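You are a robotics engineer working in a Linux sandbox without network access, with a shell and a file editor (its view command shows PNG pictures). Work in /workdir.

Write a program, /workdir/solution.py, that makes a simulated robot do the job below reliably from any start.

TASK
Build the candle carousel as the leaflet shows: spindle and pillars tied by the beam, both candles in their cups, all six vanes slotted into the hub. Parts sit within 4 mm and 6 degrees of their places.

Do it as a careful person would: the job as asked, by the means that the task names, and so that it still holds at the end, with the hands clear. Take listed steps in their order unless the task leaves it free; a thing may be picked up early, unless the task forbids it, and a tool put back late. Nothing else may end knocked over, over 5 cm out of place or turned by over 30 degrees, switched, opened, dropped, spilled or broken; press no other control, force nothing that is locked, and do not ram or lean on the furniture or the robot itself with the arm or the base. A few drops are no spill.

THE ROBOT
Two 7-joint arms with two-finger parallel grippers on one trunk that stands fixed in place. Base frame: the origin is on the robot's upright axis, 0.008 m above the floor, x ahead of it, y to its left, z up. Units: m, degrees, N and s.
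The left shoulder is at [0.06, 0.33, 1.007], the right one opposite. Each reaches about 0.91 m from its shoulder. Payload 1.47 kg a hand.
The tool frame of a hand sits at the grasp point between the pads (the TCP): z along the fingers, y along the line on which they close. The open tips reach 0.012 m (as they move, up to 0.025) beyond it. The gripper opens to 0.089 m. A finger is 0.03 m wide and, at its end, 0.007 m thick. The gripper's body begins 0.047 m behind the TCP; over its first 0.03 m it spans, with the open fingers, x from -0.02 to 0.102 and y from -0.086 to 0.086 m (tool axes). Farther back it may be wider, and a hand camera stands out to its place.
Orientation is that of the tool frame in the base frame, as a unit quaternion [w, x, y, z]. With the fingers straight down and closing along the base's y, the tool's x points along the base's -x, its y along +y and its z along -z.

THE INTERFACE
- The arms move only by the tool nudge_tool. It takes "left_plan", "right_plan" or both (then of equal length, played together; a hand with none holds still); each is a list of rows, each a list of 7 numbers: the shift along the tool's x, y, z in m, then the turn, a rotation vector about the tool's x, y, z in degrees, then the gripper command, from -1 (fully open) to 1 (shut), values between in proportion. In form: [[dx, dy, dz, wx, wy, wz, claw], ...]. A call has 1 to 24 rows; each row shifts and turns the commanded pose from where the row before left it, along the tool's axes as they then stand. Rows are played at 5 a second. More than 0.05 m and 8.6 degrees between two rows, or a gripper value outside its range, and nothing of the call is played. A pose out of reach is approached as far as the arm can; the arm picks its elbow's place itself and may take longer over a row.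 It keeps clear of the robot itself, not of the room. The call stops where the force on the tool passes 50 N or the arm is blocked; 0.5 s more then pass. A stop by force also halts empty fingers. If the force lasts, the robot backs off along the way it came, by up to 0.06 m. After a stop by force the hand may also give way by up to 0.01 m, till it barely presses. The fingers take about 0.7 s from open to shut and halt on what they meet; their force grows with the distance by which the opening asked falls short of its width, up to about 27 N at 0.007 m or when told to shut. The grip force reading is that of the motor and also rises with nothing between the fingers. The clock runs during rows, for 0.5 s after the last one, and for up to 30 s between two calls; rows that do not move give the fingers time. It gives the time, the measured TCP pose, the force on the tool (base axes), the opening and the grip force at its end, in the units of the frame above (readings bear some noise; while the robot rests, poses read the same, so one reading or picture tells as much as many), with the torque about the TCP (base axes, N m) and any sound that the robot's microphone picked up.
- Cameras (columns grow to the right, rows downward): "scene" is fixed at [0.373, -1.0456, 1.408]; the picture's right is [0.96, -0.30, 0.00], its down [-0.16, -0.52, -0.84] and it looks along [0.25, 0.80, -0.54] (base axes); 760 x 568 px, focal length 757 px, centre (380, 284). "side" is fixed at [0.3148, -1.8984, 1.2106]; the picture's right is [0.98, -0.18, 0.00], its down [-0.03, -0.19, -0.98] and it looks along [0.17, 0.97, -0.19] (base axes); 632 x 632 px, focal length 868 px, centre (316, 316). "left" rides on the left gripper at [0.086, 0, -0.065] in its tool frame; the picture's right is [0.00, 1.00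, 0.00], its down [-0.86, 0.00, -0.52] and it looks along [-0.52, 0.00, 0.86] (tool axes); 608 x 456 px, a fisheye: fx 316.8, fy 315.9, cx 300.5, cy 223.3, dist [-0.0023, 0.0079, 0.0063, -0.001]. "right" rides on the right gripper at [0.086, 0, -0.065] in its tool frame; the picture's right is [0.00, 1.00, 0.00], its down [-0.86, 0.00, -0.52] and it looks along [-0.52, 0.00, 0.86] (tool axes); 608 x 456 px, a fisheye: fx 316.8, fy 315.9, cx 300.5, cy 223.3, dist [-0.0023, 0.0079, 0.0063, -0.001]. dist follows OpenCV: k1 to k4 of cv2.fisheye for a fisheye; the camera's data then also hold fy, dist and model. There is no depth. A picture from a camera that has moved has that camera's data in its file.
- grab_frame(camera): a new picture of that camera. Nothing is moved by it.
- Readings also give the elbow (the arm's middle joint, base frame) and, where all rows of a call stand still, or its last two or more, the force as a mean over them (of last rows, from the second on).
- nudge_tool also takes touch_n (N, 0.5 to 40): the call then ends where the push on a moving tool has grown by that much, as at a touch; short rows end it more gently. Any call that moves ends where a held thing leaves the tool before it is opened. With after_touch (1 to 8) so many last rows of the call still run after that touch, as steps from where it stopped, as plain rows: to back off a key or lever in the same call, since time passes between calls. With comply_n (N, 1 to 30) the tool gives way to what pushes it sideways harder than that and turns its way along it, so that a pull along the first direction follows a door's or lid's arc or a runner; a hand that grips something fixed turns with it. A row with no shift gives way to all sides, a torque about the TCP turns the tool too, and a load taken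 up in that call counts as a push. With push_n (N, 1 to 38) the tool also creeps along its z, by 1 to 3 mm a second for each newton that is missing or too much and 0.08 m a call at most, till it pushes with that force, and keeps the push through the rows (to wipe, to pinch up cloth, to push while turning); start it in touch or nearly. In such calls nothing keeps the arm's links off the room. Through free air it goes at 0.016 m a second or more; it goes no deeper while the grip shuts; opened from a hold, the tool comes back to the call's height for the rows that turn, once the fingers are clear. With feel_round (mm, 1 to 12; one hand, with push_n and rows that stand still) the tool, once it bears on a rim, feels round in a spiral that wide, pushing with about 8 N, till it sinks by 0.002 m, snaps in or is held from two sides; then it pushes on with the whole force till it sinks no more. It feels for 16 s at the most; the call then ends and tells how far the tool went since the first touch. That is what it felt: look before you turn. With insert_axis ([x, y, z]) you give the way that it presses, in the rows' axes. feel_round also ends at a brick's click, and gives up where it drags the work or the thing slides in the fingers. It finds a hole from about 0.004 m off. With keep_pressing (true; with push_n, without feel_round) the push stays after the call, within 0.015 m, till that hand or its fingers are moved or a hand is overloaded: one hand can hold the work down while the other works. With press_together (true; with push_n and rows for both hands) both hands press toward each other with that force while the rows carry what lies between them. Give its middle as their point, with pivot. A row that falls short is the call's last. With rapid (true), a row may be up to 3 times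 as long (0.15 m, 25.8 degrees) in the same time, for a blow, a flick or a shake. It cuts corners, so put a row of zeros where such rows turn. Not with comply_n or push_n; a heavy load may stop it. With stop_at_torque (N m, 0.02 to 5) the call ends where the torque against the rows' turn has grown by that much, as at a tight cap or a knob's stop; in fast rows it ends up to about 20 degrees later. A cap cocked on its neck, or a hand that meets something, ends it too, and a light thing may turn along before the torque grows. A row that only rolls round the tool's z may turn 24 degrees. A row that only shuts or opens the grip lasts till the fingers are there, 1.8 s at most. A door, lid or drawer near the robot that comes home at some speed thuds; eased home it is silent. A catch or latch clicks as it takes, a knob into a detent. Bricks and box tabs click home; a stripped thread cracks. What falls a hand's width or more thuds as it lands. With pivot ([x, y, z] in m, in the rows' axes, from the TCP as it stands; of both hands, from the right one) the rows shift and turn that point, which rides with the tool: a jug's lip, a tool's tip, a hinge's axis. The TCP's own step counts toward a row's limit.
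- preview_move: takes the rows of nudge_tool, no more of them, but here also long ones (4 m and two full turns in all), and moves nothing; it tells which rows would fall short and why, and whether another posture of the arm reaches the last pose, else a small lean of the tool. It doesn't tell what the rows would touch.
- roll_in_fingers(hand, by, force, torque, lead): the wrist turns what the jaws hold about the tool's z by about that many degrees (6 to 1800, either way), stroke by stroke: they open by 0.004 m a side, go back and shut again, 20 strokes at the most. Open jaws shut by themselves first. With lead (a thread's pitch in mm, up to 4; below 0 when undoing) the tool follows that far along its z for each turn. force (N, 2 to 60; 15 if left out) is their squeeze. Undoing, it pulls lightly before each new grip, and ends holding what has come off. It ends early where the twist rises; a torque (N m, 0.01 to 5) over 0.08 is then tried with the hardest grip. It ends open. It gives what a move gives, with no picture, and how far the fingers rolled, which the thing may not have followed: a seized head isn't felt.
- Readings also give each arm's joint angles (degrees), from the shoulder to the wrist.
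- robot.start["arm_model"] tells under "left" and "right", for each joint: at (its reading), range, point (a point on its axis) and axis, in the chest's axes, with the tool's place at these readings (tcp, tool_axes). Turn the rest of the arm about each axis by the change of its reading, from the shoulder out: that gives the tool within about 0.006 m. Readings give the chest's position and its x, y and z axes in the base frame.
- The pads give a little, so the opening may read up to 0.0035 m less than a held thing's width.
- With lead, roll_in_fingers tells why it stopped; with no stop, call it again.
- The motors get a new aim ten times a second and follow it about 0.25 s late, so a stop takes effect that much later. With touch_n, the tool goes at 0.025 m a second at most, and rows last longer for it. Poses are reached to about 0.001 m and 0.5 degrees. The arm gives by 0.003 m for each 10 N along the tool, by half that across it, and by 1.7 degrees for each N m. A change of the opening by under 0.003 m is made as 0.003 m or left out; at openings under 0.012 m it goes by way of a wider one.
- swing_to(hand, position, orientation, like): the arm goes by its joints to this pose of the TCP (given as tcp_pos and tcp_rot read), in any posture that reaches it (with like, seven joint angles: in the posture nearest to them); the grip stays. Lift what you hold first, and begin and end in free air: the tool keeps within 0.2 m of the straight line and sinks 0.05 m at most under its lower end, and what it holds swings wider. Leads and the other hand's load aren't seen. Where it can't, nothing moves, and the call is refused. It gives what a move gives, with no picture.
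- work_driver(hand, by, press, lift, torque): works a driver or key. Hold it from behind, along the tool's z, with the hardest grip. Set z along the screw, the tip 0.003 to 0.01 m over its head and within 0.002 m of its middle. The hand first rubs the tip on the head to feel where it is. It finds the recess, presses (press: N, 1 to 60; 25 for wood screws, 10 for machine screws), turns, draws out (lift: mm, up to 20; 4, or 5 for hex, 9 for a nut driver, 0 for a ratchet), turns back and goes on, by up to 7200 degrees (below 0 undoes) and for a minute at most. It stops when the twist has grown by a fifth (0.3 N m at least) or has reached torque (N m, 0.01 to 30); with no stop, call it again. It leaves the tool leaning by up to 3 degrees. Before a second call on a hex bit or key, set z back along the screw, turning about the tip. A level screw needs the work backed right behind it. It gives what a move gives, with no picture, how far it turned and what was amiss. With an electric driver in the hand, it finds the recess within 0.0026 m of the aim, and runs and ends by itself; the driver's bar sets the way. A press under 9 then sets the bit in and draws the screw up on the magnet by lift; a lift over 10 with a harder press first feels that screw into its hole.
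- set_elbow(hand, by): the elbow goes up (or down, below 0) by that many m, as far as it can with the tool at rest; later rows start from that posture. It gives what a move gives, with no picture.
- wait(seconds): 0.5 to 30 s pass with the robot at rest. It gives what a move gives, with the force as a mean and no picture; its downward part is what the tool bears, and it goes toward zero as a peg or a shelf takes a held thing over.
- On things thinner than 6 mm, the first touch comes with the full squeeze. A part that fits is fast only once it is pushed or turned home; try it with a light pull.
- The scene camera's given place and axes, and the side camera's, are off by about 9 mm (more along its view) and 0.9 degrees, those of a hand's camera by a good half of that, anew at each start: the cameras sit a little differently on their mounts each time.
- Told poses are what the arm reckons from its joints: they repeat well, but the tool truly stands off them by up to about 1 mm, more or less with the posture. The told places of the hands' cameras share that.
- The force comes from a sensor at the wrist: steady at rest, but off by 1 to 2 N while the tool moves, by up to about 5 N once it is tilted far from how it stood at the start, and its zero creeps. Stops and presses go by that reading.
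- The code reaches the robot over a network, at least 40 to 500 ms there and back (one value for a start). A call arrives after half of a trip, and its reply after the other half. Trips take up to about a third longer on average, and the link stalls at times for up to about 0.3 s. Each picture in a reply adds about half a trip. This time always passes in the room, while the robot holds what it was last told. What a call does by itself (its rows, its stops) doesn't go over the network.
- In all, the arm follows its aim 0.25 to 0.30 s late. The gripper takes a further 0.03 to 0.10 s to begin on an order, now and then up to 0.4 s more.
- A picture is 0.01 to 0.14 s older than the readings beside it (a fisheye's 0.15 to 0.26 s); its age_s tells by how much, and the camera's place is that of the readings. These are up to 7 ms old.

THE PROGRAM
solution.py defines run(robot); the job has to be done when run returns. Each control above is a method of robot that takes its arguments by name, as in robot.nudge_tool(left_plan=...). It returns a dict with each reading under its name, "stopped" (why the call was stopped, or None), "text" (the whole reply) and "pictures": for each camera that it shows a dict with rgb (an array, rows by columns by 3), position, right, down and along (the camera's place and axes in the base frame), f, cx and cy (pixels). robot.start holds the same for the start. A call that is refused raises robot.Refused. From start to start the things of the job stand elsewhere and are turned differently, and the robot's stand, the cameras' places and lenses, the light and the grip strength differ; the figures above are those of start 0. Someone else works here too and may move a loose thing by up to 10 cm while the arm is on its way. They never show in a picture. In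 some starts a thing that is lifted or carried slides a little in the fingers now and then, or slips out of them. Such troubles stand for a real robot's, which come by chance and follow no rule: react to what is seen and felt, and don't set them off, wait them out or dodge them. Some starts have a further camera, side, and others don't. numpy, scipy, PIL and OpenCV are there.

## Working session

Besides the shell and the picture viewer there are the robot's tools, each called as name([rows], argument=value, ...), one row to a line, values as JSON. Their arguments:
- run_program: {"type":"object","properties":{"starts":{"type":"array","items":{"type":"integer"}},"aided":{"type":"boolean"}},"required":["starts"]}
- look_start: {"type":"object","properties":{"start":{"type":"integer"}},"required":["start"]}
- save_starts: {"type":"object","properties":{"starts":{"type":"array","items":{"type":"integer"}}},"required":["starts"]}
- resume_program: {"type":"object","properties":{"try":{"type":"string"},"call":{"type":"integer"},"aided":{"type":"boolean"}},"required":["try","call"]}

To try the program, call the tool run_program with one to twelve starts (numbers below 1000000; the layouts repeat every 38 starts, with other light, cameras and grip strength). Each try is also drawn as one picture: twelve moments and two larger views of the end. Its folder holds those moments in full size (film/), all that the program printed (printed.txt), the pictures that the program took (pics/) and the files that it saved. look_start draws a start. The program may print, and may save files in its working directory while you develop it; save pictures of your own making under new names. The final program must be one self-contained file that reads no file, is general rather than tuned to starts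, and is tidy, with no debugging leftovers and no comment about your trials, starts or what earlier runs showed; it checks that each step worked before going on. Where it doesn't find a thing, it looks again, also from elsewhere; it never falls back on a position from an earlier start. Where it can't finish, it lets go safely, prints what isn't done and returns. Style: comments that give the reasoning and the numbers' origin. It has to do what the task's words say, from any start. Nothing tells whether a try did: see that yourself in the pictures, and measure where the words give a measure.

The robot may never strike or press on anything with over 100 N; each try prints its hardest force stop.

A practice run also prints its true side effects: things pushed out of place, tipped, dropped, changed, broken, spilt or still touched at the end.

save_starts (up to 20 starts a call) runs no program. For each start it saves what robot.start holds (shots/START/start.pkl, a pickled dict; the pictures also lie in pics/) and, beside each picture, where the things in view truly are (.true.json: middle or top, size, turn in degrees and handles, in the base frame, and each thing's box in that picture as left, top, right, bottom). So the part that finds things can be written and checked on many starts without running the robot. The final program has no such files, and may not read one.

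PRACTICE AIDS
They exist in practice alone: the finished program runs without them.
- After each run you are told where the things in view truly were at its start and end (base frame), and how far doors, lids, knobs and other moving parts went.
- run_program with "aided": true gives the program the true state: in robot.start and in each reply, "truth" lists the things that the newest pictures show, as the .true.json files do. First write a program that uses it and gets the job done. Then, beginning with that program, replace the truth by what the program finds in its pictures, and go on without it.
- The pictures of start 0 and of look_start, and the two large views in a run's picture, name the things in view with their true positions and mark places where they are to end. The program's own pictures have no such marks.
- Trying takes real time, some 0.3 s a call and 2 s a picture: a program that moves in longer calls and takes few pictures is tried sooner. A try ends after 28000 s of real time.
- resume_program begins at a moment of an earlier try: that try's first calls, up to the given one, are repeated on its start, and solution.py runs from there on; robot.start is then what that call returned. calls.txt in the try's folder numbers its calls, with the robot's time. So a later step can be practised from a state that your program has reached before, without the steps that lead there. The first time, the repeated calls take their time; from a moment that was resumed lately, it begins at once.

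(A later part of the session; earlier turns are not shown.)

```bash
cd /workdir && wc -l src/*.py && cat src/a_geom.py src/b_shape.py src/c_parts.py
```

```text
   100 src/a_geom.py
   161 src/b_shape.py
   317 src/c_parts.py
   292 src/d_vision.py
   165 src/e_search.py
   228 src/f_arm.py
   202 src/g_cell.py
   285 src/h_scene.py
   138 src/i_plan.py
   437 src/j_job.py
  2325 total
import collections
import contextlib
import functools
import itertools

import cv2
import numpy as np
from scipy.linalg import block_diag
from scipy.sparse.csgraph import dijkstra
from scipy.spatial import cKDTree
from scipy.spatial.distance import cdist
from scipy.spatial.transform import Rotation

MM = 0.001
X, Y, Z = np.eye(3)


# ======================================================================================
# Poses: 4 x 4 matrices, metres and degrees
# ======================================================================================

def shift(x=0.0, y=0.0, z=0.0):
    pose = np.eye(4)
    pose[:3, 3] = x, y, z
    return pose


def turn(axis, degrees):
    pose = np.eye(4)
    pose[:3, :3] = cv2.Rodrigues(np.radians(degrees) * np.asarray(axis, float))[0]
    return pose


def frame(origin, z_axis, x_hint):
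    """The pose at origin with that z axis, and its x axis as near to x_hint as can be."""
    z_axis = unit(z_axis)
    y_axis = unit(np.cross(z_axis, x_hint))
    pose = shift(*origin)
    pose[:3, :3] = np.column_stack([np.cross(y_axis, z_axis), y_axis, z_axis])
    return pose


def twist(vector):
    """The pose made by a shift (m) and a rotation vector (radians)."""
    pose = shift(*vector[:3])
    pose[:3, :3] = cv2.Rodrigues(np.array(vector[3:], float))[0]
    return pose


def untwist(pose):
    return np.r_[pose[:3, 3], Rotation.from_matrix(pose[:3, :3]).as_rotvec()]


def inverse(pose):
    result = np.eye(4)
    result[:3, :3] = pose[:3, :3].T
    result[:3, 3] = -pose[:3, 3] @ pose[:3, :3]
    return result


def apply(pose, points):
    return np.asarray(points) @ pose[:3, :3].T + pose[:3, 3]


def rotate(pose, vectors):
    return np.asarray(vectors) @ pose[:3, :3].T


def length(vectors):
    return np.sqrt(np.einsum('...i,...i', vectors, vectors))


def unit(vectors):
    return np.asarray(vectors) / np.maximum(length(vectors), 1e-12)[..., None]


def apart(a, b):
    """Distance and angle between two poses."""
    step = untwist(inverse(a) @ b)
    return length(step[:3]), np.degrees(length(step[3:]))


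def between(a, b, share):
    return a @ twist(share * untwist(inverse(a) @ b))


def angle_between(a, b):
    return np.degrees(np.arccos(np.clip(np.sum(unit(a) * unit(b), -1), -1, 1)))


def bearing(vector):
    return np.degrees(np.arctan2(vector[1], vector[0]))


def heading(degrees):
    return np.array([np.cos(np.radians(degrees)), np.sin(np.radians(degrees)), 0.0])


def wrap(degrees, period=360):
    return (degrees + period / 2) % period - period / 2


# ======================================================================================
# Shapes: the edges that a picture shows of a thing, and the solids that it fills
# ======================================================================================

class Shape:
    """A rigid thing. The builders take millimetres; all that is stored is in metres.

    edges:  points on its edges, each with its tangent and the normals of the two faces
    flanks: slices of turned surfaces, whose outline depends on where the camera is
    solids: boxes and cylinders, for hiding what is behind and for keeping clear
    """

    def __init__(self, name):
        self.name = name
        self.edges, self.edge_paints = [], []
        self.flanks, self.flank_paints = [], []
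        self.solids, self.solid_paints = [], []

    def edge(self, start, end, face_a, face_b, paint, pose=np.eye(4)):
        start, end = np.array(start, float), np.array(end, float)
        size = length(end - start)
        count = int(np.clip(round(size / 2.3), 1, 14))
        # Corners are rounded by the lens's blur, so the points keep off both ends.
        margin = min(0.7, 0.25 * size) / size
        for share in margin + (1 - 2 * margin) * (np.arange(count) + 0.5) / count:
            point = apply(pose, (start + share * (end - start)) * MM)
            self.edges.append([point, *rotate(pose, unit([end - start, face_a, face_b]))])
            self.edge_paints.append(paint)

    def prism(self, outline, bottom, top, paint, pose=np.eye(4), lid=True, walls=True,
              skip=()):
        """The edges of an anticlockwise outline drawn out along z, less the sides in skip."""
        corners = np.c_[np.array(outline, float), np.zeros(len(outline))]
        following = np.roll(corners, -1, 0)
        normals = unit(np.cross(following - corners, Z))
        for i, (a, b) in enumerate(zip(corners, following)):
            if lid and i not in skip:
                self.edge(a + top * Z, b + top * Z, Z, normals[i], paint, pose)
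            if walls and i not in skip:
                self.edge(a + bottom * Z, b + bottom * Z, -Z, normals[i], paint, pose)
            if walls and top - bottom > 4 and np.cross(normals[i - 1], normals[i])[2] > 0.5:
                self.edge(a + bottom * Z, a + top * Z, normals[i - 1], normals[i], paint, pose)

    def lathe(self, profile, paint, at=(0, 0), rims=(), solid=True, flanks=True):
        """A turned profile of (radius, height), anticlockwise; rims lists its sharp corners."""
        profile = np.array(profile, float)
        steps = np.diff(profile, axis=0)
        centre = np.array([*at, 0.0])
        for i in rims:
            radius, height = profile[i]
            count = int(np.clip(radius * 2.5, 16, 64))
            for angle in np.arange(count) * 360 / count:
                out = heading(angle)
                faces = [unit(dz * out - dr * Z) for dr, dz in steps[i - 1:i + 1]]
                self.edges.append([(centre + radius * out + height * Z) * MM,
                                   np.cross(Z, out), *faces])
                self.edge_paints.append(paint)
        for (radius, height), (dr, dz) in zip(profile, steps):
            count = int(np.clip(round(dz / 2.3), 0, 20)) if flanks else 0
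            for share in (np.arange(count) + 0.8) / (count + 0.6):
                self.flanks.append([*(centre + (height + share * dz) * Z) * MM,
                                    (radius + share * dr) * MM, dr / dz])
                self.flank_paints.append(paint)
            if solid and dz > 0.9:
                self.cylinder(min(radius, radius + dr), height, height + dz, paint, at)

    def box(self, xs, ys, zs, paint, pose=np.eye(4), round_=False):
        spans = np.array([xs, ys, zs], float) * MM
        half = np.abs(spans[:, 1] - spans[:, 0]) / 2
        self.solids.append((inverse(pose @ shift(*spans.mean(1))), half, round_))
        self.solid_paints.append(paint)

    def slab(self, xs, ys, zs, paint, pose=np.eye(4)):
        """A box with all its edges."""
        self.prism([(xs[0], ys[0]), (xs[1], ys[0]), (xs[1], ys[1]), (xs[0], ys[1])], *zs, paint, pose)
        self.box(xs, ys, zs, paint, pose)

    def cylinder(self, radius, bottom, top, paint, at=(0, 0)):
        self.box((at[0] - radius, at[0] + radius), (at[1] - radius, at[1] + radius),
                 (bottom, top), paint, round_=True)

    def finish(self):
        self.edges = np.array(self.edges, float).reshape(-1, 4, 3)
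        self.flanks = np.array(self.flanks, float).reshape(-1, 5)
        self.edge_paints = np.array(self.edge_paints, int)
        self.flank_paints = np.array(self.flank_paints, int)
        self.into, self.halves, self.round = (np.array(c) for c in zip(*self.solids))
        signs = np.array(list(itertools.product((-1, 1), repeat=3)))
        corners = np.vstack([apply(inverse(into), signs * half) for into, half, _ in self.solids])
        self.middle = (corners.min(0) + corners.max(0)) / 2
        self.extent = (corners.max(0) - corners.min(0)) / 2
        self.radius = length(corners - self.middle).max()
        self.balls = np.vstack([self.fill(*solid) for solid in self.solids])
        return self

    @staticmethod
    def fill(into, half, round_):
        """Balls (x, y, z, radius) that stand for a solid; they bulge a little to cover its edges."""
        radius = max(half.min(), 3 * MM)
        lines = [np.linspace(-room, room, 1 + int(np.ceil(room / (0.75 * radius))))
                 for room in np.maximum(half - radius, 0)]
        centres = np.array(list(itertools.product(*lines)))
        if round_:
            centres = centres[length(centres[:, :2]) <= max(half[0] - 0.5 * radius, 0)]
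        return np.c_[apply(inverse(into), centres), np.full(len(centres), 1.25 * radius)]

    def distances(self, points):
        """Signed distances of points (in the shape's frame) from each of its solids."""
        result = np.empty((len(self.solids), len(points)))
        for row, (into, half, round_) in zip(result, self.solids):
            local = into[:3, :3] @ points.T + into[:3, 3:]
            over = np.abs(local) - half[:, None]
            if round_:
                over = np.array([np.hypot(local[0], local[1]) - half[0], over[2]])
            row[:] = length(np.maximum(over, 0).T) + np.minimum(over.max(0), 0)
        return result

    def distance(self, points):
        return self.distances(points).min(0)

    def hides(self, eye, points, grow):
        """Which of the sight lines from eye to points pass through the solids, grown so much."""
        start = (self.into[:, :3, :3] @ eye + self.into[:, :3, 3])[:, None]
        ray = (points - eye) @ self.into[:, :3, :3].transpose(0, 2, 1) + 1e-12
        half = np.maximum(self.halves + grow, 1e-5)[:, None]
        first, second = (-half - start) / ray, (half - start) / ray
        enter, leave = np.minimum(first, second).max(2), np.maximum(first, second).min(2)
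        flat = (ray[..., :2] ** 2).sum(2)
        nearest = -(ray[..., :2] * start[..., :2]).sum(2) / flat
        chord = nearest ** 2 - ((start[..., :2] ** 2).sum(2) - half[..., 0] ** 2) / flat
        chord = np.where(self.round[:, None], np.sign(chord) * np.sqrt(np.abs(chord)), np.inf)
        enter, leave = np.maximum(enter, nearest - chord), np.minimum(leave, nearest + chord)
        return (np.maximum(enter, 0) < np.minimum(leave, 1)).any(0)

    def outline(self, eye):
        """The edges seen from eye: points, unit vectors across the edge (outward), paints,
        and whether the edge stands against a background or is a crease between two faces."""
        points, tangents, face_a, face_b = self.edges.transpose(1, 0, 2)
        to_eye = unit(eye - points)
        facing = np.array([(face_a * to_eye).sum(1), (face_b * to_eye).sum(1)])
        # Next to a face seen edge on, a crease melts into the outline and can't be told from it.
        crease = (facing.min(0) > 0.2) & ((face_a * face_b).sum(1) < 0.6)
        shown = (facing.max(0) > 0.03) & ((facing.min(0) < 0) | crease)
        groups = [(points[shown], tangents[shown], (face_a + face_b)[shown],
                   self.edge_paints[shown], facing.min(0)[shown] < 0)]
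        centres, radii, slopes = self.flanks[:, :3], self.flanks[:, 3:4], self.flanks[:, 4:]
        level = (eye - centres) * [1, 1, 0]
        cosine = (radii + slopes * (eye - centres)[:, 2:]) / (length(level)[:, None] + 1e-9)
        shown = np.abs(cosine[:, 0]) < 0.8
        sine = np.sqrt(np.maximum(1 - cosine ** 2, 0))
        for side in (-1, 1):
            out = cosine * unit(level) + side * sine * np.cross(Z, unit(level))
            groups.append(((centres + radii * out)[shown], unit(Z + slopes * out)[shown],
                           out[shown], self.flank_paints[shown], shown[shown]))
        points, tangents, outward, paints, free = (np.concatenate(c) for c in zip(*groups))
        across = np.cross(unit(points - eye), tangents)
        shown = (length(across) > 0.25) & ~self.hides(eye, points, -0.15 * MM)
        across = unit(across) * np.where((across * outward).sum(1) < 0, -1, 1)[:, None]
        return points[shown], across[shown], paints[shown], free[shown]


# ======================================================================================
# The parts: paints, measures (mm, taken from close pictures) and ways to hold them
# ======================================================================================

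ANY, RED, WOOD, BROWN, BRASS, WHITE, BLACK, BLUE = range(8)


def ramp(values, zero, one):
    return np.clip((values - zero) / (one - zero), 0, 1)


def hues(rgb):
    """Log ratios of red and of blue to green, which shade and exposure leave alone."""
    logs = np.log(cv2.GaussianBlur(rgb.astype(np.float32), (0, 0), 0.7) + 6)
    return logs[..., [0, 2]] - logs[..., [1]]


def colour_cast(rgb):
    """How far a camera's hues are off, going by the blue table top."""
    hue = hues(rgb)
    blue = hue[(hue[..., 1] - hue[..., 0] > 0.15) & (rgb[..., 1] > 50)]
    return np.median(blue, 0) - [-0.18, 0.15] if len(blue) > 10000 else np.zeros(2)


def paint_maps(rgb, cast):
    """For each paint, how well each pixel matches it; the bounds lie between the paints' hues."""
    red, blue = (hues(rgb) - cast.astype(np.float32)).transpose(2, 0, 1)
    bright = rgb.max(2).astype(np.float32)
    warm, ruddy = ramp(red - blue, 0.15, 0.35), red + 0.7 * blue
    return np.array([
        np.full(red.shape, 0.7),
        ramp(red + 1.3 * blue, 0.2, 0.45),
        warm * ramp(ruddy, 0.135, 0.085) * ramp(ruddy, -0.17, -0.09),
        warm * ramp(ruddy, 0.07, 0.12) * ramp(ruddy, 0.45, 0.3),
        warm * ramp(ruddy, -0.03, -0.15),
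        ramp(np.hypot(red - 0.03, blue + 0.05), 0.18, 0.1) * ramp(bright, 55, 85),
        ramp(bright, 90, 60),
        ramp(blue - red, 0.05, 0.15)], np.float32)


SOCKET_SPAN, CUP_SPAN = 68, 71            # from the base's middle, along its x and its y
PLATE_TOP, SOCKET_TOP, BEARING_TOP = 18.7, 34, 38
PEG, PILLAR_LENGTH, SPINDLE_LENGTH = 12, 166, 200
BEAM_HEIGHT = 13
HUB_FLAT, HUB_HEIGHT = 26, 22
VANE_HALF = 5.9                           # half the height and width of a vane's root
BLADE_TWIST = 35


def mirrored(half):
    """An outline from its half at negative y."""
    return half + [(x, -y) for x, y in half[::-1] if y]


def base_shape():
    shape = Shape('base')
    shape.lathe([(0, 3), (97, 3), (97, 9.6), (91.7, 9.6), (91.7, PLATE_TOP), (0, PLATE_TOP)],
                BROWN, rims=(1, 2, 4), flanks=False)
    for side in (-1, 1):
        shape.lathe([(11.8, PLATE_TOP), (11.8, 33.7), (5, 33.7), (5, PLATE_TOP)],
                    RED, (side * SOCKET_SPAN, 0), rims=(1, 2))
        shape.lathe([(16.4, PLATE_TOP), (16.4, 24.2), (10, 24.2), (10, 33.8), (7.7, 33.8)],
                    BRASS, (0, side * CUP_SPAN), rims=(1, 3))
    shape.lathe([(8.8, PLATE_TOP), (8.8, BEARING_TOP), (3, BEARING_TOP)], BRASS, rims=(1,))
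    return shape.finish()


def spindle_shape():
    shape = Shape('spindle')
    shape.lathe([(0, 0), (2.4, 0), (2.4, 23.3)], ANY, rims=(1,))
    shape.lathe([(0, 23.3), (43.8, 23.3), (43.8, 27.7), (0, 27.7)], WHITE, rims=(1, 2))
    shape.lathe([(6.5, 27.7), (6.5, 133.5), (0, 133.5)], WOOD, rims=(1,))
    shape.lathe([(2.5, 133.5), (2.5, 199.6), (0, 199.6)], ANY, rims=(1,))
    # The figures on the disc may stand any way round, so they count as one drum.
    shape.cylinder(38, 33, 46, ANY)
    shape.cylinder(32, 46, 72, ANY)
    return shape.finish()


def pillar_shape():
    shape = Shape('pillar')
    foot = [(0, 0.3), (4.45, 0.3), (4.45, 12.3), (9, 12.3), (9, 20), (6.4, 25), (8.3, 30), (7, 35)]
    shape.lathe(foot + [(r, PILLAR_LENGTH - z) for r, z in foot[::-1]], WOOD, rims=(1, 3, 12, 14))
    return shape.finish()


def candle_shape():
    shape = Shape('candle')
    shape.lathe([(0, 0), (6.9, 0), (6.9, 63.6), (1, 72), (0, 72)], RED, rims=(1, 2))
    return shape.finish()


def beam_shape():
    shape = Shape('beam')
    shape.slab((-83.9, 83.9), (-11.95, 11.95), (0.1, BEAM_HEIGHT - 0.1), RED)
    for x, radius in ((-SOCKET_SPAN, 4.7), (0, 2.9), (SOCKET_SPAN, 4.7)):
        shape.lathe([(11, BEAM_HEIGHT), (radius, BEAM_HEIGHT), (radius, 0), (11, 0)],
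                    RED, (x, 0), rims=(1, 2))
    return shape.finish()


SLOT = mirrored([(0, -2.9), (-3.7, -2.9), (-3.7, -5.3), (-10.3, -5.3)])


def hub_shape():
    shape = Shape('hub')
    half_side = HUB_FLAT * np.tan(np.pi / 6)
    side = np.array([(0, -half_side)] + SLOT) + [HUB_FLAT, 0]
    outline = np.vstack([side @ turn(Z, 60 * k)[:2, :2].T for k in range(6)])
    shape.prism(outline, 0, HUB_HEIGHT, RED, walls=False)
    shape.prism(outline[::len(side)], 0, HUB_HEIGHT, RED, lid=False)
    shape.lathe([(3, 10), (3, 0), (10, 0)], RED, rims=(1,))
    for k in range(3):
        shape.box((-HUB_FLAT, HUB_FLAT), (-half_side, half_side), (0, HUB_HEIGHT), RED, turn(Z, 60 * k))
    return shape.finish()


def vane_shape():
    """The origin lies in the slot's mouth, x runs to the blade's tip."""
    shape = Shape('vane')
    heights = (-VANE_HALF, VANE_HALF)
    shape.prism(mirrored([(-9.7, -4.78), (-4, -4.78), (-4, -2.53), (0.6, -2.53)]), *heights,
                WOOD, skip=(3,))
    shape.prism(mirrored([(0.6, -2.53), (0.6, -VANE_HALF), (24, -VANE_HALF)]), -5.65, 5.65,
                WOOD, skip=(5,))
    shape.box((-9.7, -4), (-4.78, 4.78), heights, WOOD)
    shape.box((-5, 2), (-2.53, 2.53), heights, WOOD)
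    shape.box((0.6, 24), heights, (-5.65, 5.65), WOOD)
    blade = turn(X, BLADE_TWIST)
    shape.prism(mirrored([(24, -7.8), (74.2, -19.7), (82, -11.9), (84.1, 0)]), -1.2, 1.2,
                WOOD, blade, skip=(6,))
    for start, end, half_width in ((23, 82, 7.6), (35, 82, 10.4), (48, 80, 13.5), (61, 77, 16.6)):
        shape.box((start, end), (-half_width, half_width), (-1.2, 1.2), WOOD, blade)
    return shape.finish()


def plank_shape(name, long, wide, high):
    shape = Shape(name)
    shape.slab((-long / 2, long / 2), (-wide / 2, wide / 2), (0, high), BROWN)
    return shape.finish()


def leaflet_shape():
    """A tent of card whose printed side faces -y."""
    shape = Shape('leaflet')
    front = shift(y=-96 * MM) @ turn(X, -20)
    shape.prism([(-210, 0), (210, 0), (210, 2), (-210, 2)], 0, 281, WHITE, front)
    # Its foot stands out against the table; the rest is as pale as the wall behind it.
    shape.box((-210, 210), (0, 3), (0, 30), WHITE, front)
    shape.box((-210, 210), (0, 3), (30, 281), ANY, front)
    shape.box((-210, 210), (-3, 0), (0, 281), ANY, shift(y=96 * MM) @ turn(X, 20))
    return shape.finish()


def finger_root(gap):
    """A finger hangs on a 55 mm link, so it comes forward as it shuts (mm along the tool's z)."""
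    return -90.9 + np.sqrt(55 ** 2 - (gap / 2 - 9) ** 2)


FINGER_LENGTH, FINGER_HALF = 59.5, 15


@functools.lru_cache(64)
def hand_shape(gap):
    """The gripper in the tool frame at an opening in mm, with its camera and the last link."""
    shape = Shape('hand')
    y, z = gap / 2, finger_root(gap)
    for side in (turn(Z, 0), turn(Z, 180)):
        finger = side @ shift(0, (y + 0.1) * MM, z * MM)
        pad = [(-14.6, 24), (14.6, 24), (14.6, 57.4), (12.6, 59.4), (-12.6, 59.4), (-14.6, 57.4)]
        shape.prism(pad, -6.8, 0, BLACK, finger @ turn(X, 90), walls=False, skip=(0, 2, 4))
        for x in (-1, 1):
            shape.edge((16 * x, 6.8, 47), (16 * x, 6.8, 57), x * X, Y, BLACK, finger)
            shape.edge((15.3 * x, 2, 59), (15.3 * x, 7, 59), x * X, Z, BLACK, finger)
            shape.edge((14 * x, 8, 43.45), (14 * x, 11, 43.45), x * X, Z, BLACK, finger)
        shape.box((-14.6, 14.6), (0, 6.8), (36, 58.8), BLACK, finger)
        shape.box((-14, 14), (0.5, 11.5), (15, 43.4), BLACK, finger)
        shape.box((-16, 16), (3, 22), (6, 24), BLACK, finger)
        shape.box((-12, 12), (12, 34), (-8, 12), BLACK, finger)
        for start, end, half_width in (((0, 35, -91), (0, y + 26, z), 7),
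                                       ((0, 20, -76), (0, y + 11, z + 15), 16)):
            link = side @ frame(np.array(start) * MM, np.subtract(end, start), X)
            shape.box((-half_width, half_width), (-7, 7), (0, 55), BLACK, link)
    shape.box((-21, 21), (-50, 50), (-110, -47), WHITE)
    shape.box((-32, 32), (-48, 48), (-150, -88), WHITE)
    shape.cylinder(40, -290, -135, WHITE)
    shape.box((-62, -30), (-16, 16), (-114, -72), BLACK)
    shape.finish()
    # The camera and its stalk are there to be kept clear of; they hide nothing from the camera.
    stalk = np.array([(93, 0, -75, 27), (68, 0, -102, 13), (50, 0, -118, 13)]) * MM
    shape.balls = np.vstack([shape.balls, stalk])
    return shape


BASE, SPINDLE, PILLAR, CANDLE = base_shape(), spindle_shape(), pillar_shape(), candle_shape()
BEAM, HUB, VANE = beam_shape(), hub_shape(), vane_shape()
RAIL, BLOCK = plank_shape('rail', 276, 40, 26), plank_shape('block', 280, 60, 23)
LEAFLET = leaflet_shape()
RODS = SPINDLE, PILLAR, CANDLE

DOWN = turn(X, 180)    # fingers down, camera toward +x


def raised(mm):
    return shift(z=mm * MM)


# How each thing rests above the table top, and the turn after which it looks the same again.
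RESTS = {
    BASE: [(raised(0), 180)], RAIL: [(raised(0), 180)], BLOCK: [(raised(0), 180)],
    LEAFLET: [(turn(Z, -160), 140)],
    SPINDLE: [(raised(0), 1), (raised(1.2) @ turn(Y, 29.5), 360)],
    PILLAR: [(raised(10), 1), (raised(9) @ turn(Y, 90), 180)],
    CANDLE: [(raised(5), 1), (raised(0), 1), (raised(7) @ turn(Y, 90), 360)],
    BEAM: [(raised(0), 180), (raised(12) @ turn(X, 90), 180)],
    HUB: [(raised(0), 60), (raised(HUB_HEIGHT) @ turn(X, 180), 60), (raised(HUB_FLAT) @ turn(Y, 90), 360)],
    VANE: [(raised(20.1) @ turn(Y, 3), 360), (raised(11) @ turn(Y, 6.5) @ turn(X, -33.5), 360)],
}
# The rests in which a part is put down to be taken anew.
LAYOVERS = {shape: rests if shape in (BEAM, HUB) else rests[1:] for shape, rests in RESTS.items()}


def tumbles(shape):
    """Rests after a fall: at any slope, on the table or on a plank or the base, some 22 mm up."""
    slopes, rolls = {PILLAR: (range(20, 91, 10), [0]), CANDLE: (range(0, 151, 15), [0]),
                     SPINDLE: (range(0, 121, 12), [0]), HUB: (range(0, 181, 20), [0]),
                     BEAM: (range(0, 61, 10), range(0, 180, 45)),
                     VANE: (range(-48, 49, 16), range(0, 180, 30))}[shape]
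    poses = [turn(Y, slope) @ turn(X, roll) for slope in slopes for roll in rolls]
    return [(shift(z=floor - (apply(pose, shape.balls[:, :3])[:, 2] - 0.8 * shape.balls[:, 3]).min()) @ pose, 360)
            for pose in poses for floor in (2 * MM, 22 * MM)]


ROUND = [turn(Z, angle) for angle in range(0, 360, 15)]
# The poses, in a part's own frame, in which it is the same as before.
SYMMETRIES = {
    SPINDLE: ROUND, CANDLE: ROUND, BASE: ROUND,
    PILLAR: ROUND + [raised(PILLAR_LENGTH) @ turn(X, 180) @ spin for spin in ROUND],
    BEAM: [side @ spin for side in (raised(0), raised(BEAM_HEIGHT) @ turn(X, 180)) for spin in ROUND[::12]],
    HUB: ROUND[::4], VANE: [turn(X, 0), turn(X, 180)],
}

# The leaflet's steps in their order: where each part sits on the base, or a vane on the hub.
NEEDLE_TIP, HUB_HOLE = 220.2, 16
SEATS = {
    SPINDLE: [raised(NEEDLE_TIP - SPINDLE_LENGTH)],
    PILLAR: [shift(x=side * SOCKET_SPAN * MM) @ raised(21) for side in (-1, 1)],
    CANDLE: [shift(y=side * CUP_SPAN * MM) @ raised(20.3) for side in (-1, 1)],
    BEAM: [raised(174.6)],
    HUB: [raised(NEEDLE_TIP - HUB_HOLE)],
    VANE: [turn(Z, 60 * k) @ shift(x=25.85 * MM) @ raised(16.1) for k in range(6)],
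}
# The turns about its upright axis with which a part may go into its seat.
SPINS = {SPINDLE: ROUND, PILLAR: ROUND, CANDLE: ROUND, BEAM: ROUND[::12], HUB: ROUND, VANE: ROUND[:1]}


class Grasp:
    """The tool's pose on a part, the fingers closing along the part's y on width (mm).

    The tool points down, leaning toward +x by pitch. The fingers' lowest corner, or for a
    pitch of 0 the middle of their ends, lies at (x, z). They open by slack a side to get there.
    """

    def __init__(self, width, pitch, x, z, slack, cost=0.0, turned=np.eye(4), firm=True):
        tip = finger_root(width) + FINGER_LENGTH
        self.pose = (turned @ shift(x * MM, 0, z * MM) @ turn(Y, -pitch) @ DOWN
                     @ shift(np.sign(pitch) * FINGER_HALF * MM, 0, -tip * MM))
        self.width, self.gap, self.cost, self.firm = width, width + 2 * slack, cost, firm
        self.pitch = pitch  # DEV


def crossing(width, height, pitch, beyond, cost=0.0):
    """A grasp on a rod along z, which the tool's axis crosses at height, beyond (mm) from the tips."""
    sine, cosine = np.sin(np.radians(pitch)), np.cos(np.radians(pitch))
    return Grasp(width, pitch, beyond * sine - np.sign(pitch) * FINGER_HALF * cosine,
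                 height - beyond * cosine - FINGER_HALF * abs(sine), 8, cost)


def rod_grasps(width, height, pitches):
    """Deep grasps, and shallow ones whose tips end 5.5 mm past the axis, for a rod that lies."""
    shallow = [(pitch, (5.5 - FINGER_HALF * np.cos(np.radians(pitch))) / abs(np.sin(np.radians(pitch))))
               for pitch in (-60, -45, 45, 60, 75, 90)]
    return ([crossing(width, height, pitch, 12, 0.4 * (pitch < 0)) for pitch in pitches]
            + [crossing(width, height, pitch, beyond, 2.0 - abs(pitch) / 90) for pitch, beyond in shallow])


def slab_grasps(width, lowest, turned):
    """Grasps on a flat part, with the pads' patch about its middle."""
    return [Grasp(width, pitch, np.sign(pitch) * (abs(pitch) - 45) / 3.5, lowest, 7,
                  (abs(pitch) / 70) ** 2 + 0.3 * (pitch < 0), turn(Z, turned)) for pitch in (-35, -20, 0, 20, 35, 50, 62)]


def vane_grasps():
    """A finger is wider than a vane's root, so only its corner dips in between hub and blade,
    with the camera over the tenon. The loose grasps pinch a lying vane by its root's edges."""
    grasps = []
    for z, pitches, cost in ((-3.5, (35, 42, 50, 58), 0.0), (-1.0, (24, 32, 40, 50, 58), 0.8)):
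        for pitch in pitches:
            slope = np.tan(np.radians(pitch))
            nearest, farthest = (6.6 - z) / slope, 21.8 - (5.5 - z) * slope
            grasps.append(Grasp(2 * VANE_HALF, pitch, -(nearest + farthest) / 2, z, 3,
                                cost + ((pitch - 40) / 30) ** 2, turn(Z, 180)))
    for roll, pitch, end in itertools.product((18, 34, 50), (-25, 0, 25, 45), (0, 180)):
        grasps.append(Grasp(15.5, pitch, (11 if pitch else 8) * np.cos(np.radians(end)), -5.5, 7,
                            1.0 + abs(roll - 34) / 30, turn(X, roll) @ turn(Z, end), firm=False))
    return grasps


GRASPS = {
    SPINDLE: rod_grasps(13, 112, (-45, -30, 30, 45, 60, 75)),
    PILLAR: rod_grasps(14, 100, (-40, 35, 50, 65, 80)) + [crossing(18, 148, pitch, 12, 1.5) for pitch in (0, 20)],
    CANDLE: rod_grasps(14, 52, (-30, -15, 0, 15, 30, 45, 60)),
    BEAM: slab_grasps(24, 2, 0), HUB: slab_grasps(2 * HUB_FLAT, 3, 30), VANE: vane_grasps(),
}
HANDLES = GRASPS[VANE][:4]
```

```bash
cd /workdir && cat src/i_plan.py
```

```text
# ======================================================================================
# Planning: which hand takes which part, how, and where to
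# ======================================================================================

STAND_OFF = 55 * MM    # the straight stretch to and from a grasp
DETOUR = 3             # what one more carry counts for; an easy carry costs under 1, an awkward one 4

# A part's pose, labelled so that a grasp fits it as it is, and the arm's posture there.
Stop = collections.namedtuple('Stop', 'cost pose angles')
# One carry. way is the part's pose on its bearer, or None if it is only put down to be taken anew.
Carry = collections.namedtuple('Carry', 'cost part arm grasp start end way')


class Planner(Scene):
    def __init__(self, robot):
        super().__init__(robot)
        self.setbacks = {arm: [] for arm in self.arms}    # postures at which a step has failed

    def efforts(self, arm, poses, gap, skip, near=None):
        """How awkward it is to hold the tool at each of poses and to get there, along the
        fingers or from above; and the postures."""
        angles, costs = np.zeros((len(poses), 7)), np.full(len(poses), np.inf)
        wrists = poses[:, :3, 3] - arm.WRIST * poses[:, :3, 2]
        left = np.flatnonzero((poses[:, 2, 2] < 0.1) & (length(wrists - arm.shoulder) < 0.74))
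        if len(left):
            angles[left], costs[left] = arm.postures(poses[left], near)
        for posture in self.setbacks[arm]:
            costs += 1.5 * (np.abs(angles - posture).max(1) < 12)
        for ends, shares in ((poses @ shift(z=-STAND_OFF), (0, 1, 0.2, 0.55)), (lifted(poses, STAND_OFF), (1, 0.45))):
            there = angles.copy()
            for share in shares:
                left = np.flatnonzero(np.isfinite(costs))
                if not len(left):
                    break
                if share == 1:
                    there[left], short = arm.solve(ends[left], angles[left], 8)
                    costs[left] += np.where(short < 1 * MM, arm.strain(there[left]) / 4, np.inf)
                stations, postures = ((a + share * (b - a))[left] for a, b in ((poses, ends), (angles, there)))
                room = self.clearances(arm, stations, postures, gap, None, skip, [self.other(arm).parked] * (share == 1))
                costs[left] += 0.3 * crowding(room, 20 * MM)
        return costs, angles

    def stops(self, part, poses, labels, arm, grasp):
        """For each of the part's poses, the easiest Stop among its labels."""
        poses = (np.array(poses)[:, None] @ np.array(labels)).reshape(-1, 4, 4)
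        costs, angles = self.efforts(arm, poses @ grasp.pose, grasp.gap, [part])
        best = costs.reshape(-1, len(labels)).argmin(1) + np.arange(0, len(poses), len(labels))
        return [Stop(costs[i], poses[i], angles[i]) for i in best]

    def holds(self, part):
        """The (arm, grasp, Stop) by which a part can be taken where it is."""
        if part.holder:
            return [(part.holder, part.holder.grasp, Stop(0.0, part.place, part.holder.angles))]
        holds = [(arm, grasp, self.stops(part, [part.pose], SYMMETRIES[part.shape], arm, grasp)[0])
                 for arm, grasp in itertools.product(self.arms, GRASPS[part.shape])]
        return sorted((hold for hold in holds if np.isfinite(hold[2].cost)),
                      key=lambda hold: hold[1].cost + hold[2].cost)

    def seating(self, part, ways, arm, grasp):
        """The easiest Stop with the part in one of ways, and that way."""
        bearer = self.bearer_for(part.shape).place
        stop, = self.stops(part, [bearer], ways, arm, grasp)
        return stop if grasp.firm else stop._replace(cost=np.inf), inverse(bearer) @ stop.pose

    def direct(self, parts, ways):
        """The easiest Carry of any of parts into one of ways, or None."""
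        best, least = None, np.inf
        for part in parts:
            for arm, grasp, start in self.holds(part):
                if grasp.firm and grasp.cost + start.cost < least:
                    end, way = self.seating(part, ways, arm, grasp)
                    if grasp.cost + start.cost + end.cost < least:
                        least = grasp.cost + start.cost + end.cost
                        best = Carry(least, part, arm, grasp, start, end, way)
        return best

    def free_spots(self, part, count=2):
        """Places on the table with room all round, not far from the part or from both arms."""
        spots = np.array([(x, y, self.table.height + 10 * MM)
                          for x in np.arange(0.3, 0.75, 0.02) for y in np.arange(-0.6, 0.61, 0.02)])
        room = np.min([thing.shape.distance(apply(inverse(thing.place), spots))
                       for thing in self.standing() if thing is not part]
                      + [[self.table.room(spot) for spot in spots]], 0)
        scores = np.minimum(room, 0.11) - 0.04 * length(spots - part.place[:3, 3]) - 0.1 * length(spots[:, :2] - [0.45, 0])
        scores[room < min(part.shape.radius, 0.07) + 10 * MM] = -np.inf
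        for _ in range(count):
            if np.isfinite(scores.max()):
                spot = spots[scores.argmax()]
                scores[length(spots - spot) < 0.2] = -np.inf
                yield spot[:2]

    def layovers(self, part):
        """Poses in which the part could be put down."""
        return [shift(*spot, self.table.height) @ turn(Z, yaw) @ shift(*-apply(rest, part.shape.middle)[:2]) @ rest
                for spot in self.free_spots(part) for rest, period in LAYOVERS[part.shape]
                for yaw in np.arange(0, period, 30)]

    def indirect(self, part, ways=None):
        """The first Carry of the easiest chain that puts the part down once or twice on its way
        to one of ways; without ways, of the easiest that just puts it down. Or None."""
        layovers, labels = self.layovers(part), SYMMETRIES[part.shape]
        if not layovers:
            return None
        onward = np.zeros(len(layovers))
        if not ways:
            # Fingers that reach past the part keep it from being laid quite down.
            layovers = [lifted(pose, 15 * MM) for pose in layovers]
        else:
            holds = list(itertools.product(self.arms, GRASPS[part.shape]))
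            there = np.array([[stop.cost + grasp.cost / 2 for stop in self.stops(part, layovers, labels, arm, grasp)]
                              for arm, grasp in holds])
            seats = np.array([self.seating(part, ways, arm, grasp)[0].cost + grasp.cost / 2 for arm, grasp in holds])
            onward = (there + seats[:, None]).min(0)
            onward = np.minimum(onward, DETOUR + (there + (there + onward).min(1, keepdims=True)).min(0))
        carries = [Carry(grasp.cost + start.cost + end.cost + more, part, arm, grasp, start, end, None)
                   for arm, grasp, start in self.holds(part)
                   for end, more in zip(self.stops(part, layovers, labels, arm, grasp), onward)]
        return min((carry for carry in carries if np.isfinite(carry.cost)), key=lambda carry: carry.cost, default=None)

    def about_spindle(self, angle):
        return self.base.pose @ turn(Z, angle) @ inverse(self.base.pose)

    def stroke(self, angles):
        """The easiest way to turn the hub by one of angles with a vane for a handle:
        (cost, vane, arm, grasp, Stop, angle), or None."""
        rotor, strokes = self.with_borne(self.seated(HUB)[0]), []
        free = [arm for arm in self.arms if not arm.load]
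        for vane, arm, grasp, angle in itertools.product(self.seated(VANE), free, HANDLES, angles):
            arc = np.array([self.about_spindle(part_way) for part_way in np.linspace(0, angle, 5)])
            poses = arc @ vane.place @ grasp.pose
            # Rows can't take the arm from one kind of posture to another.
            costs, postures = self.efforts(arm, poses, grasp.gap, rotor, arm.postures(poses[2:3])[0][0])
            if np.isfinite(costs.max()) and np.abs(np.diff(postures, axis=0)).max() < 15 + abs(angle) / 2:
                strokes.append((costs.max() + grasp.cost + abs(angle) / 200, vane, arm, grasp,
                                Stop(costs[0], vane.place, postures[0]), angle))
        return min(strokes, key=lambda stroke: stroke[0], default=None)
```

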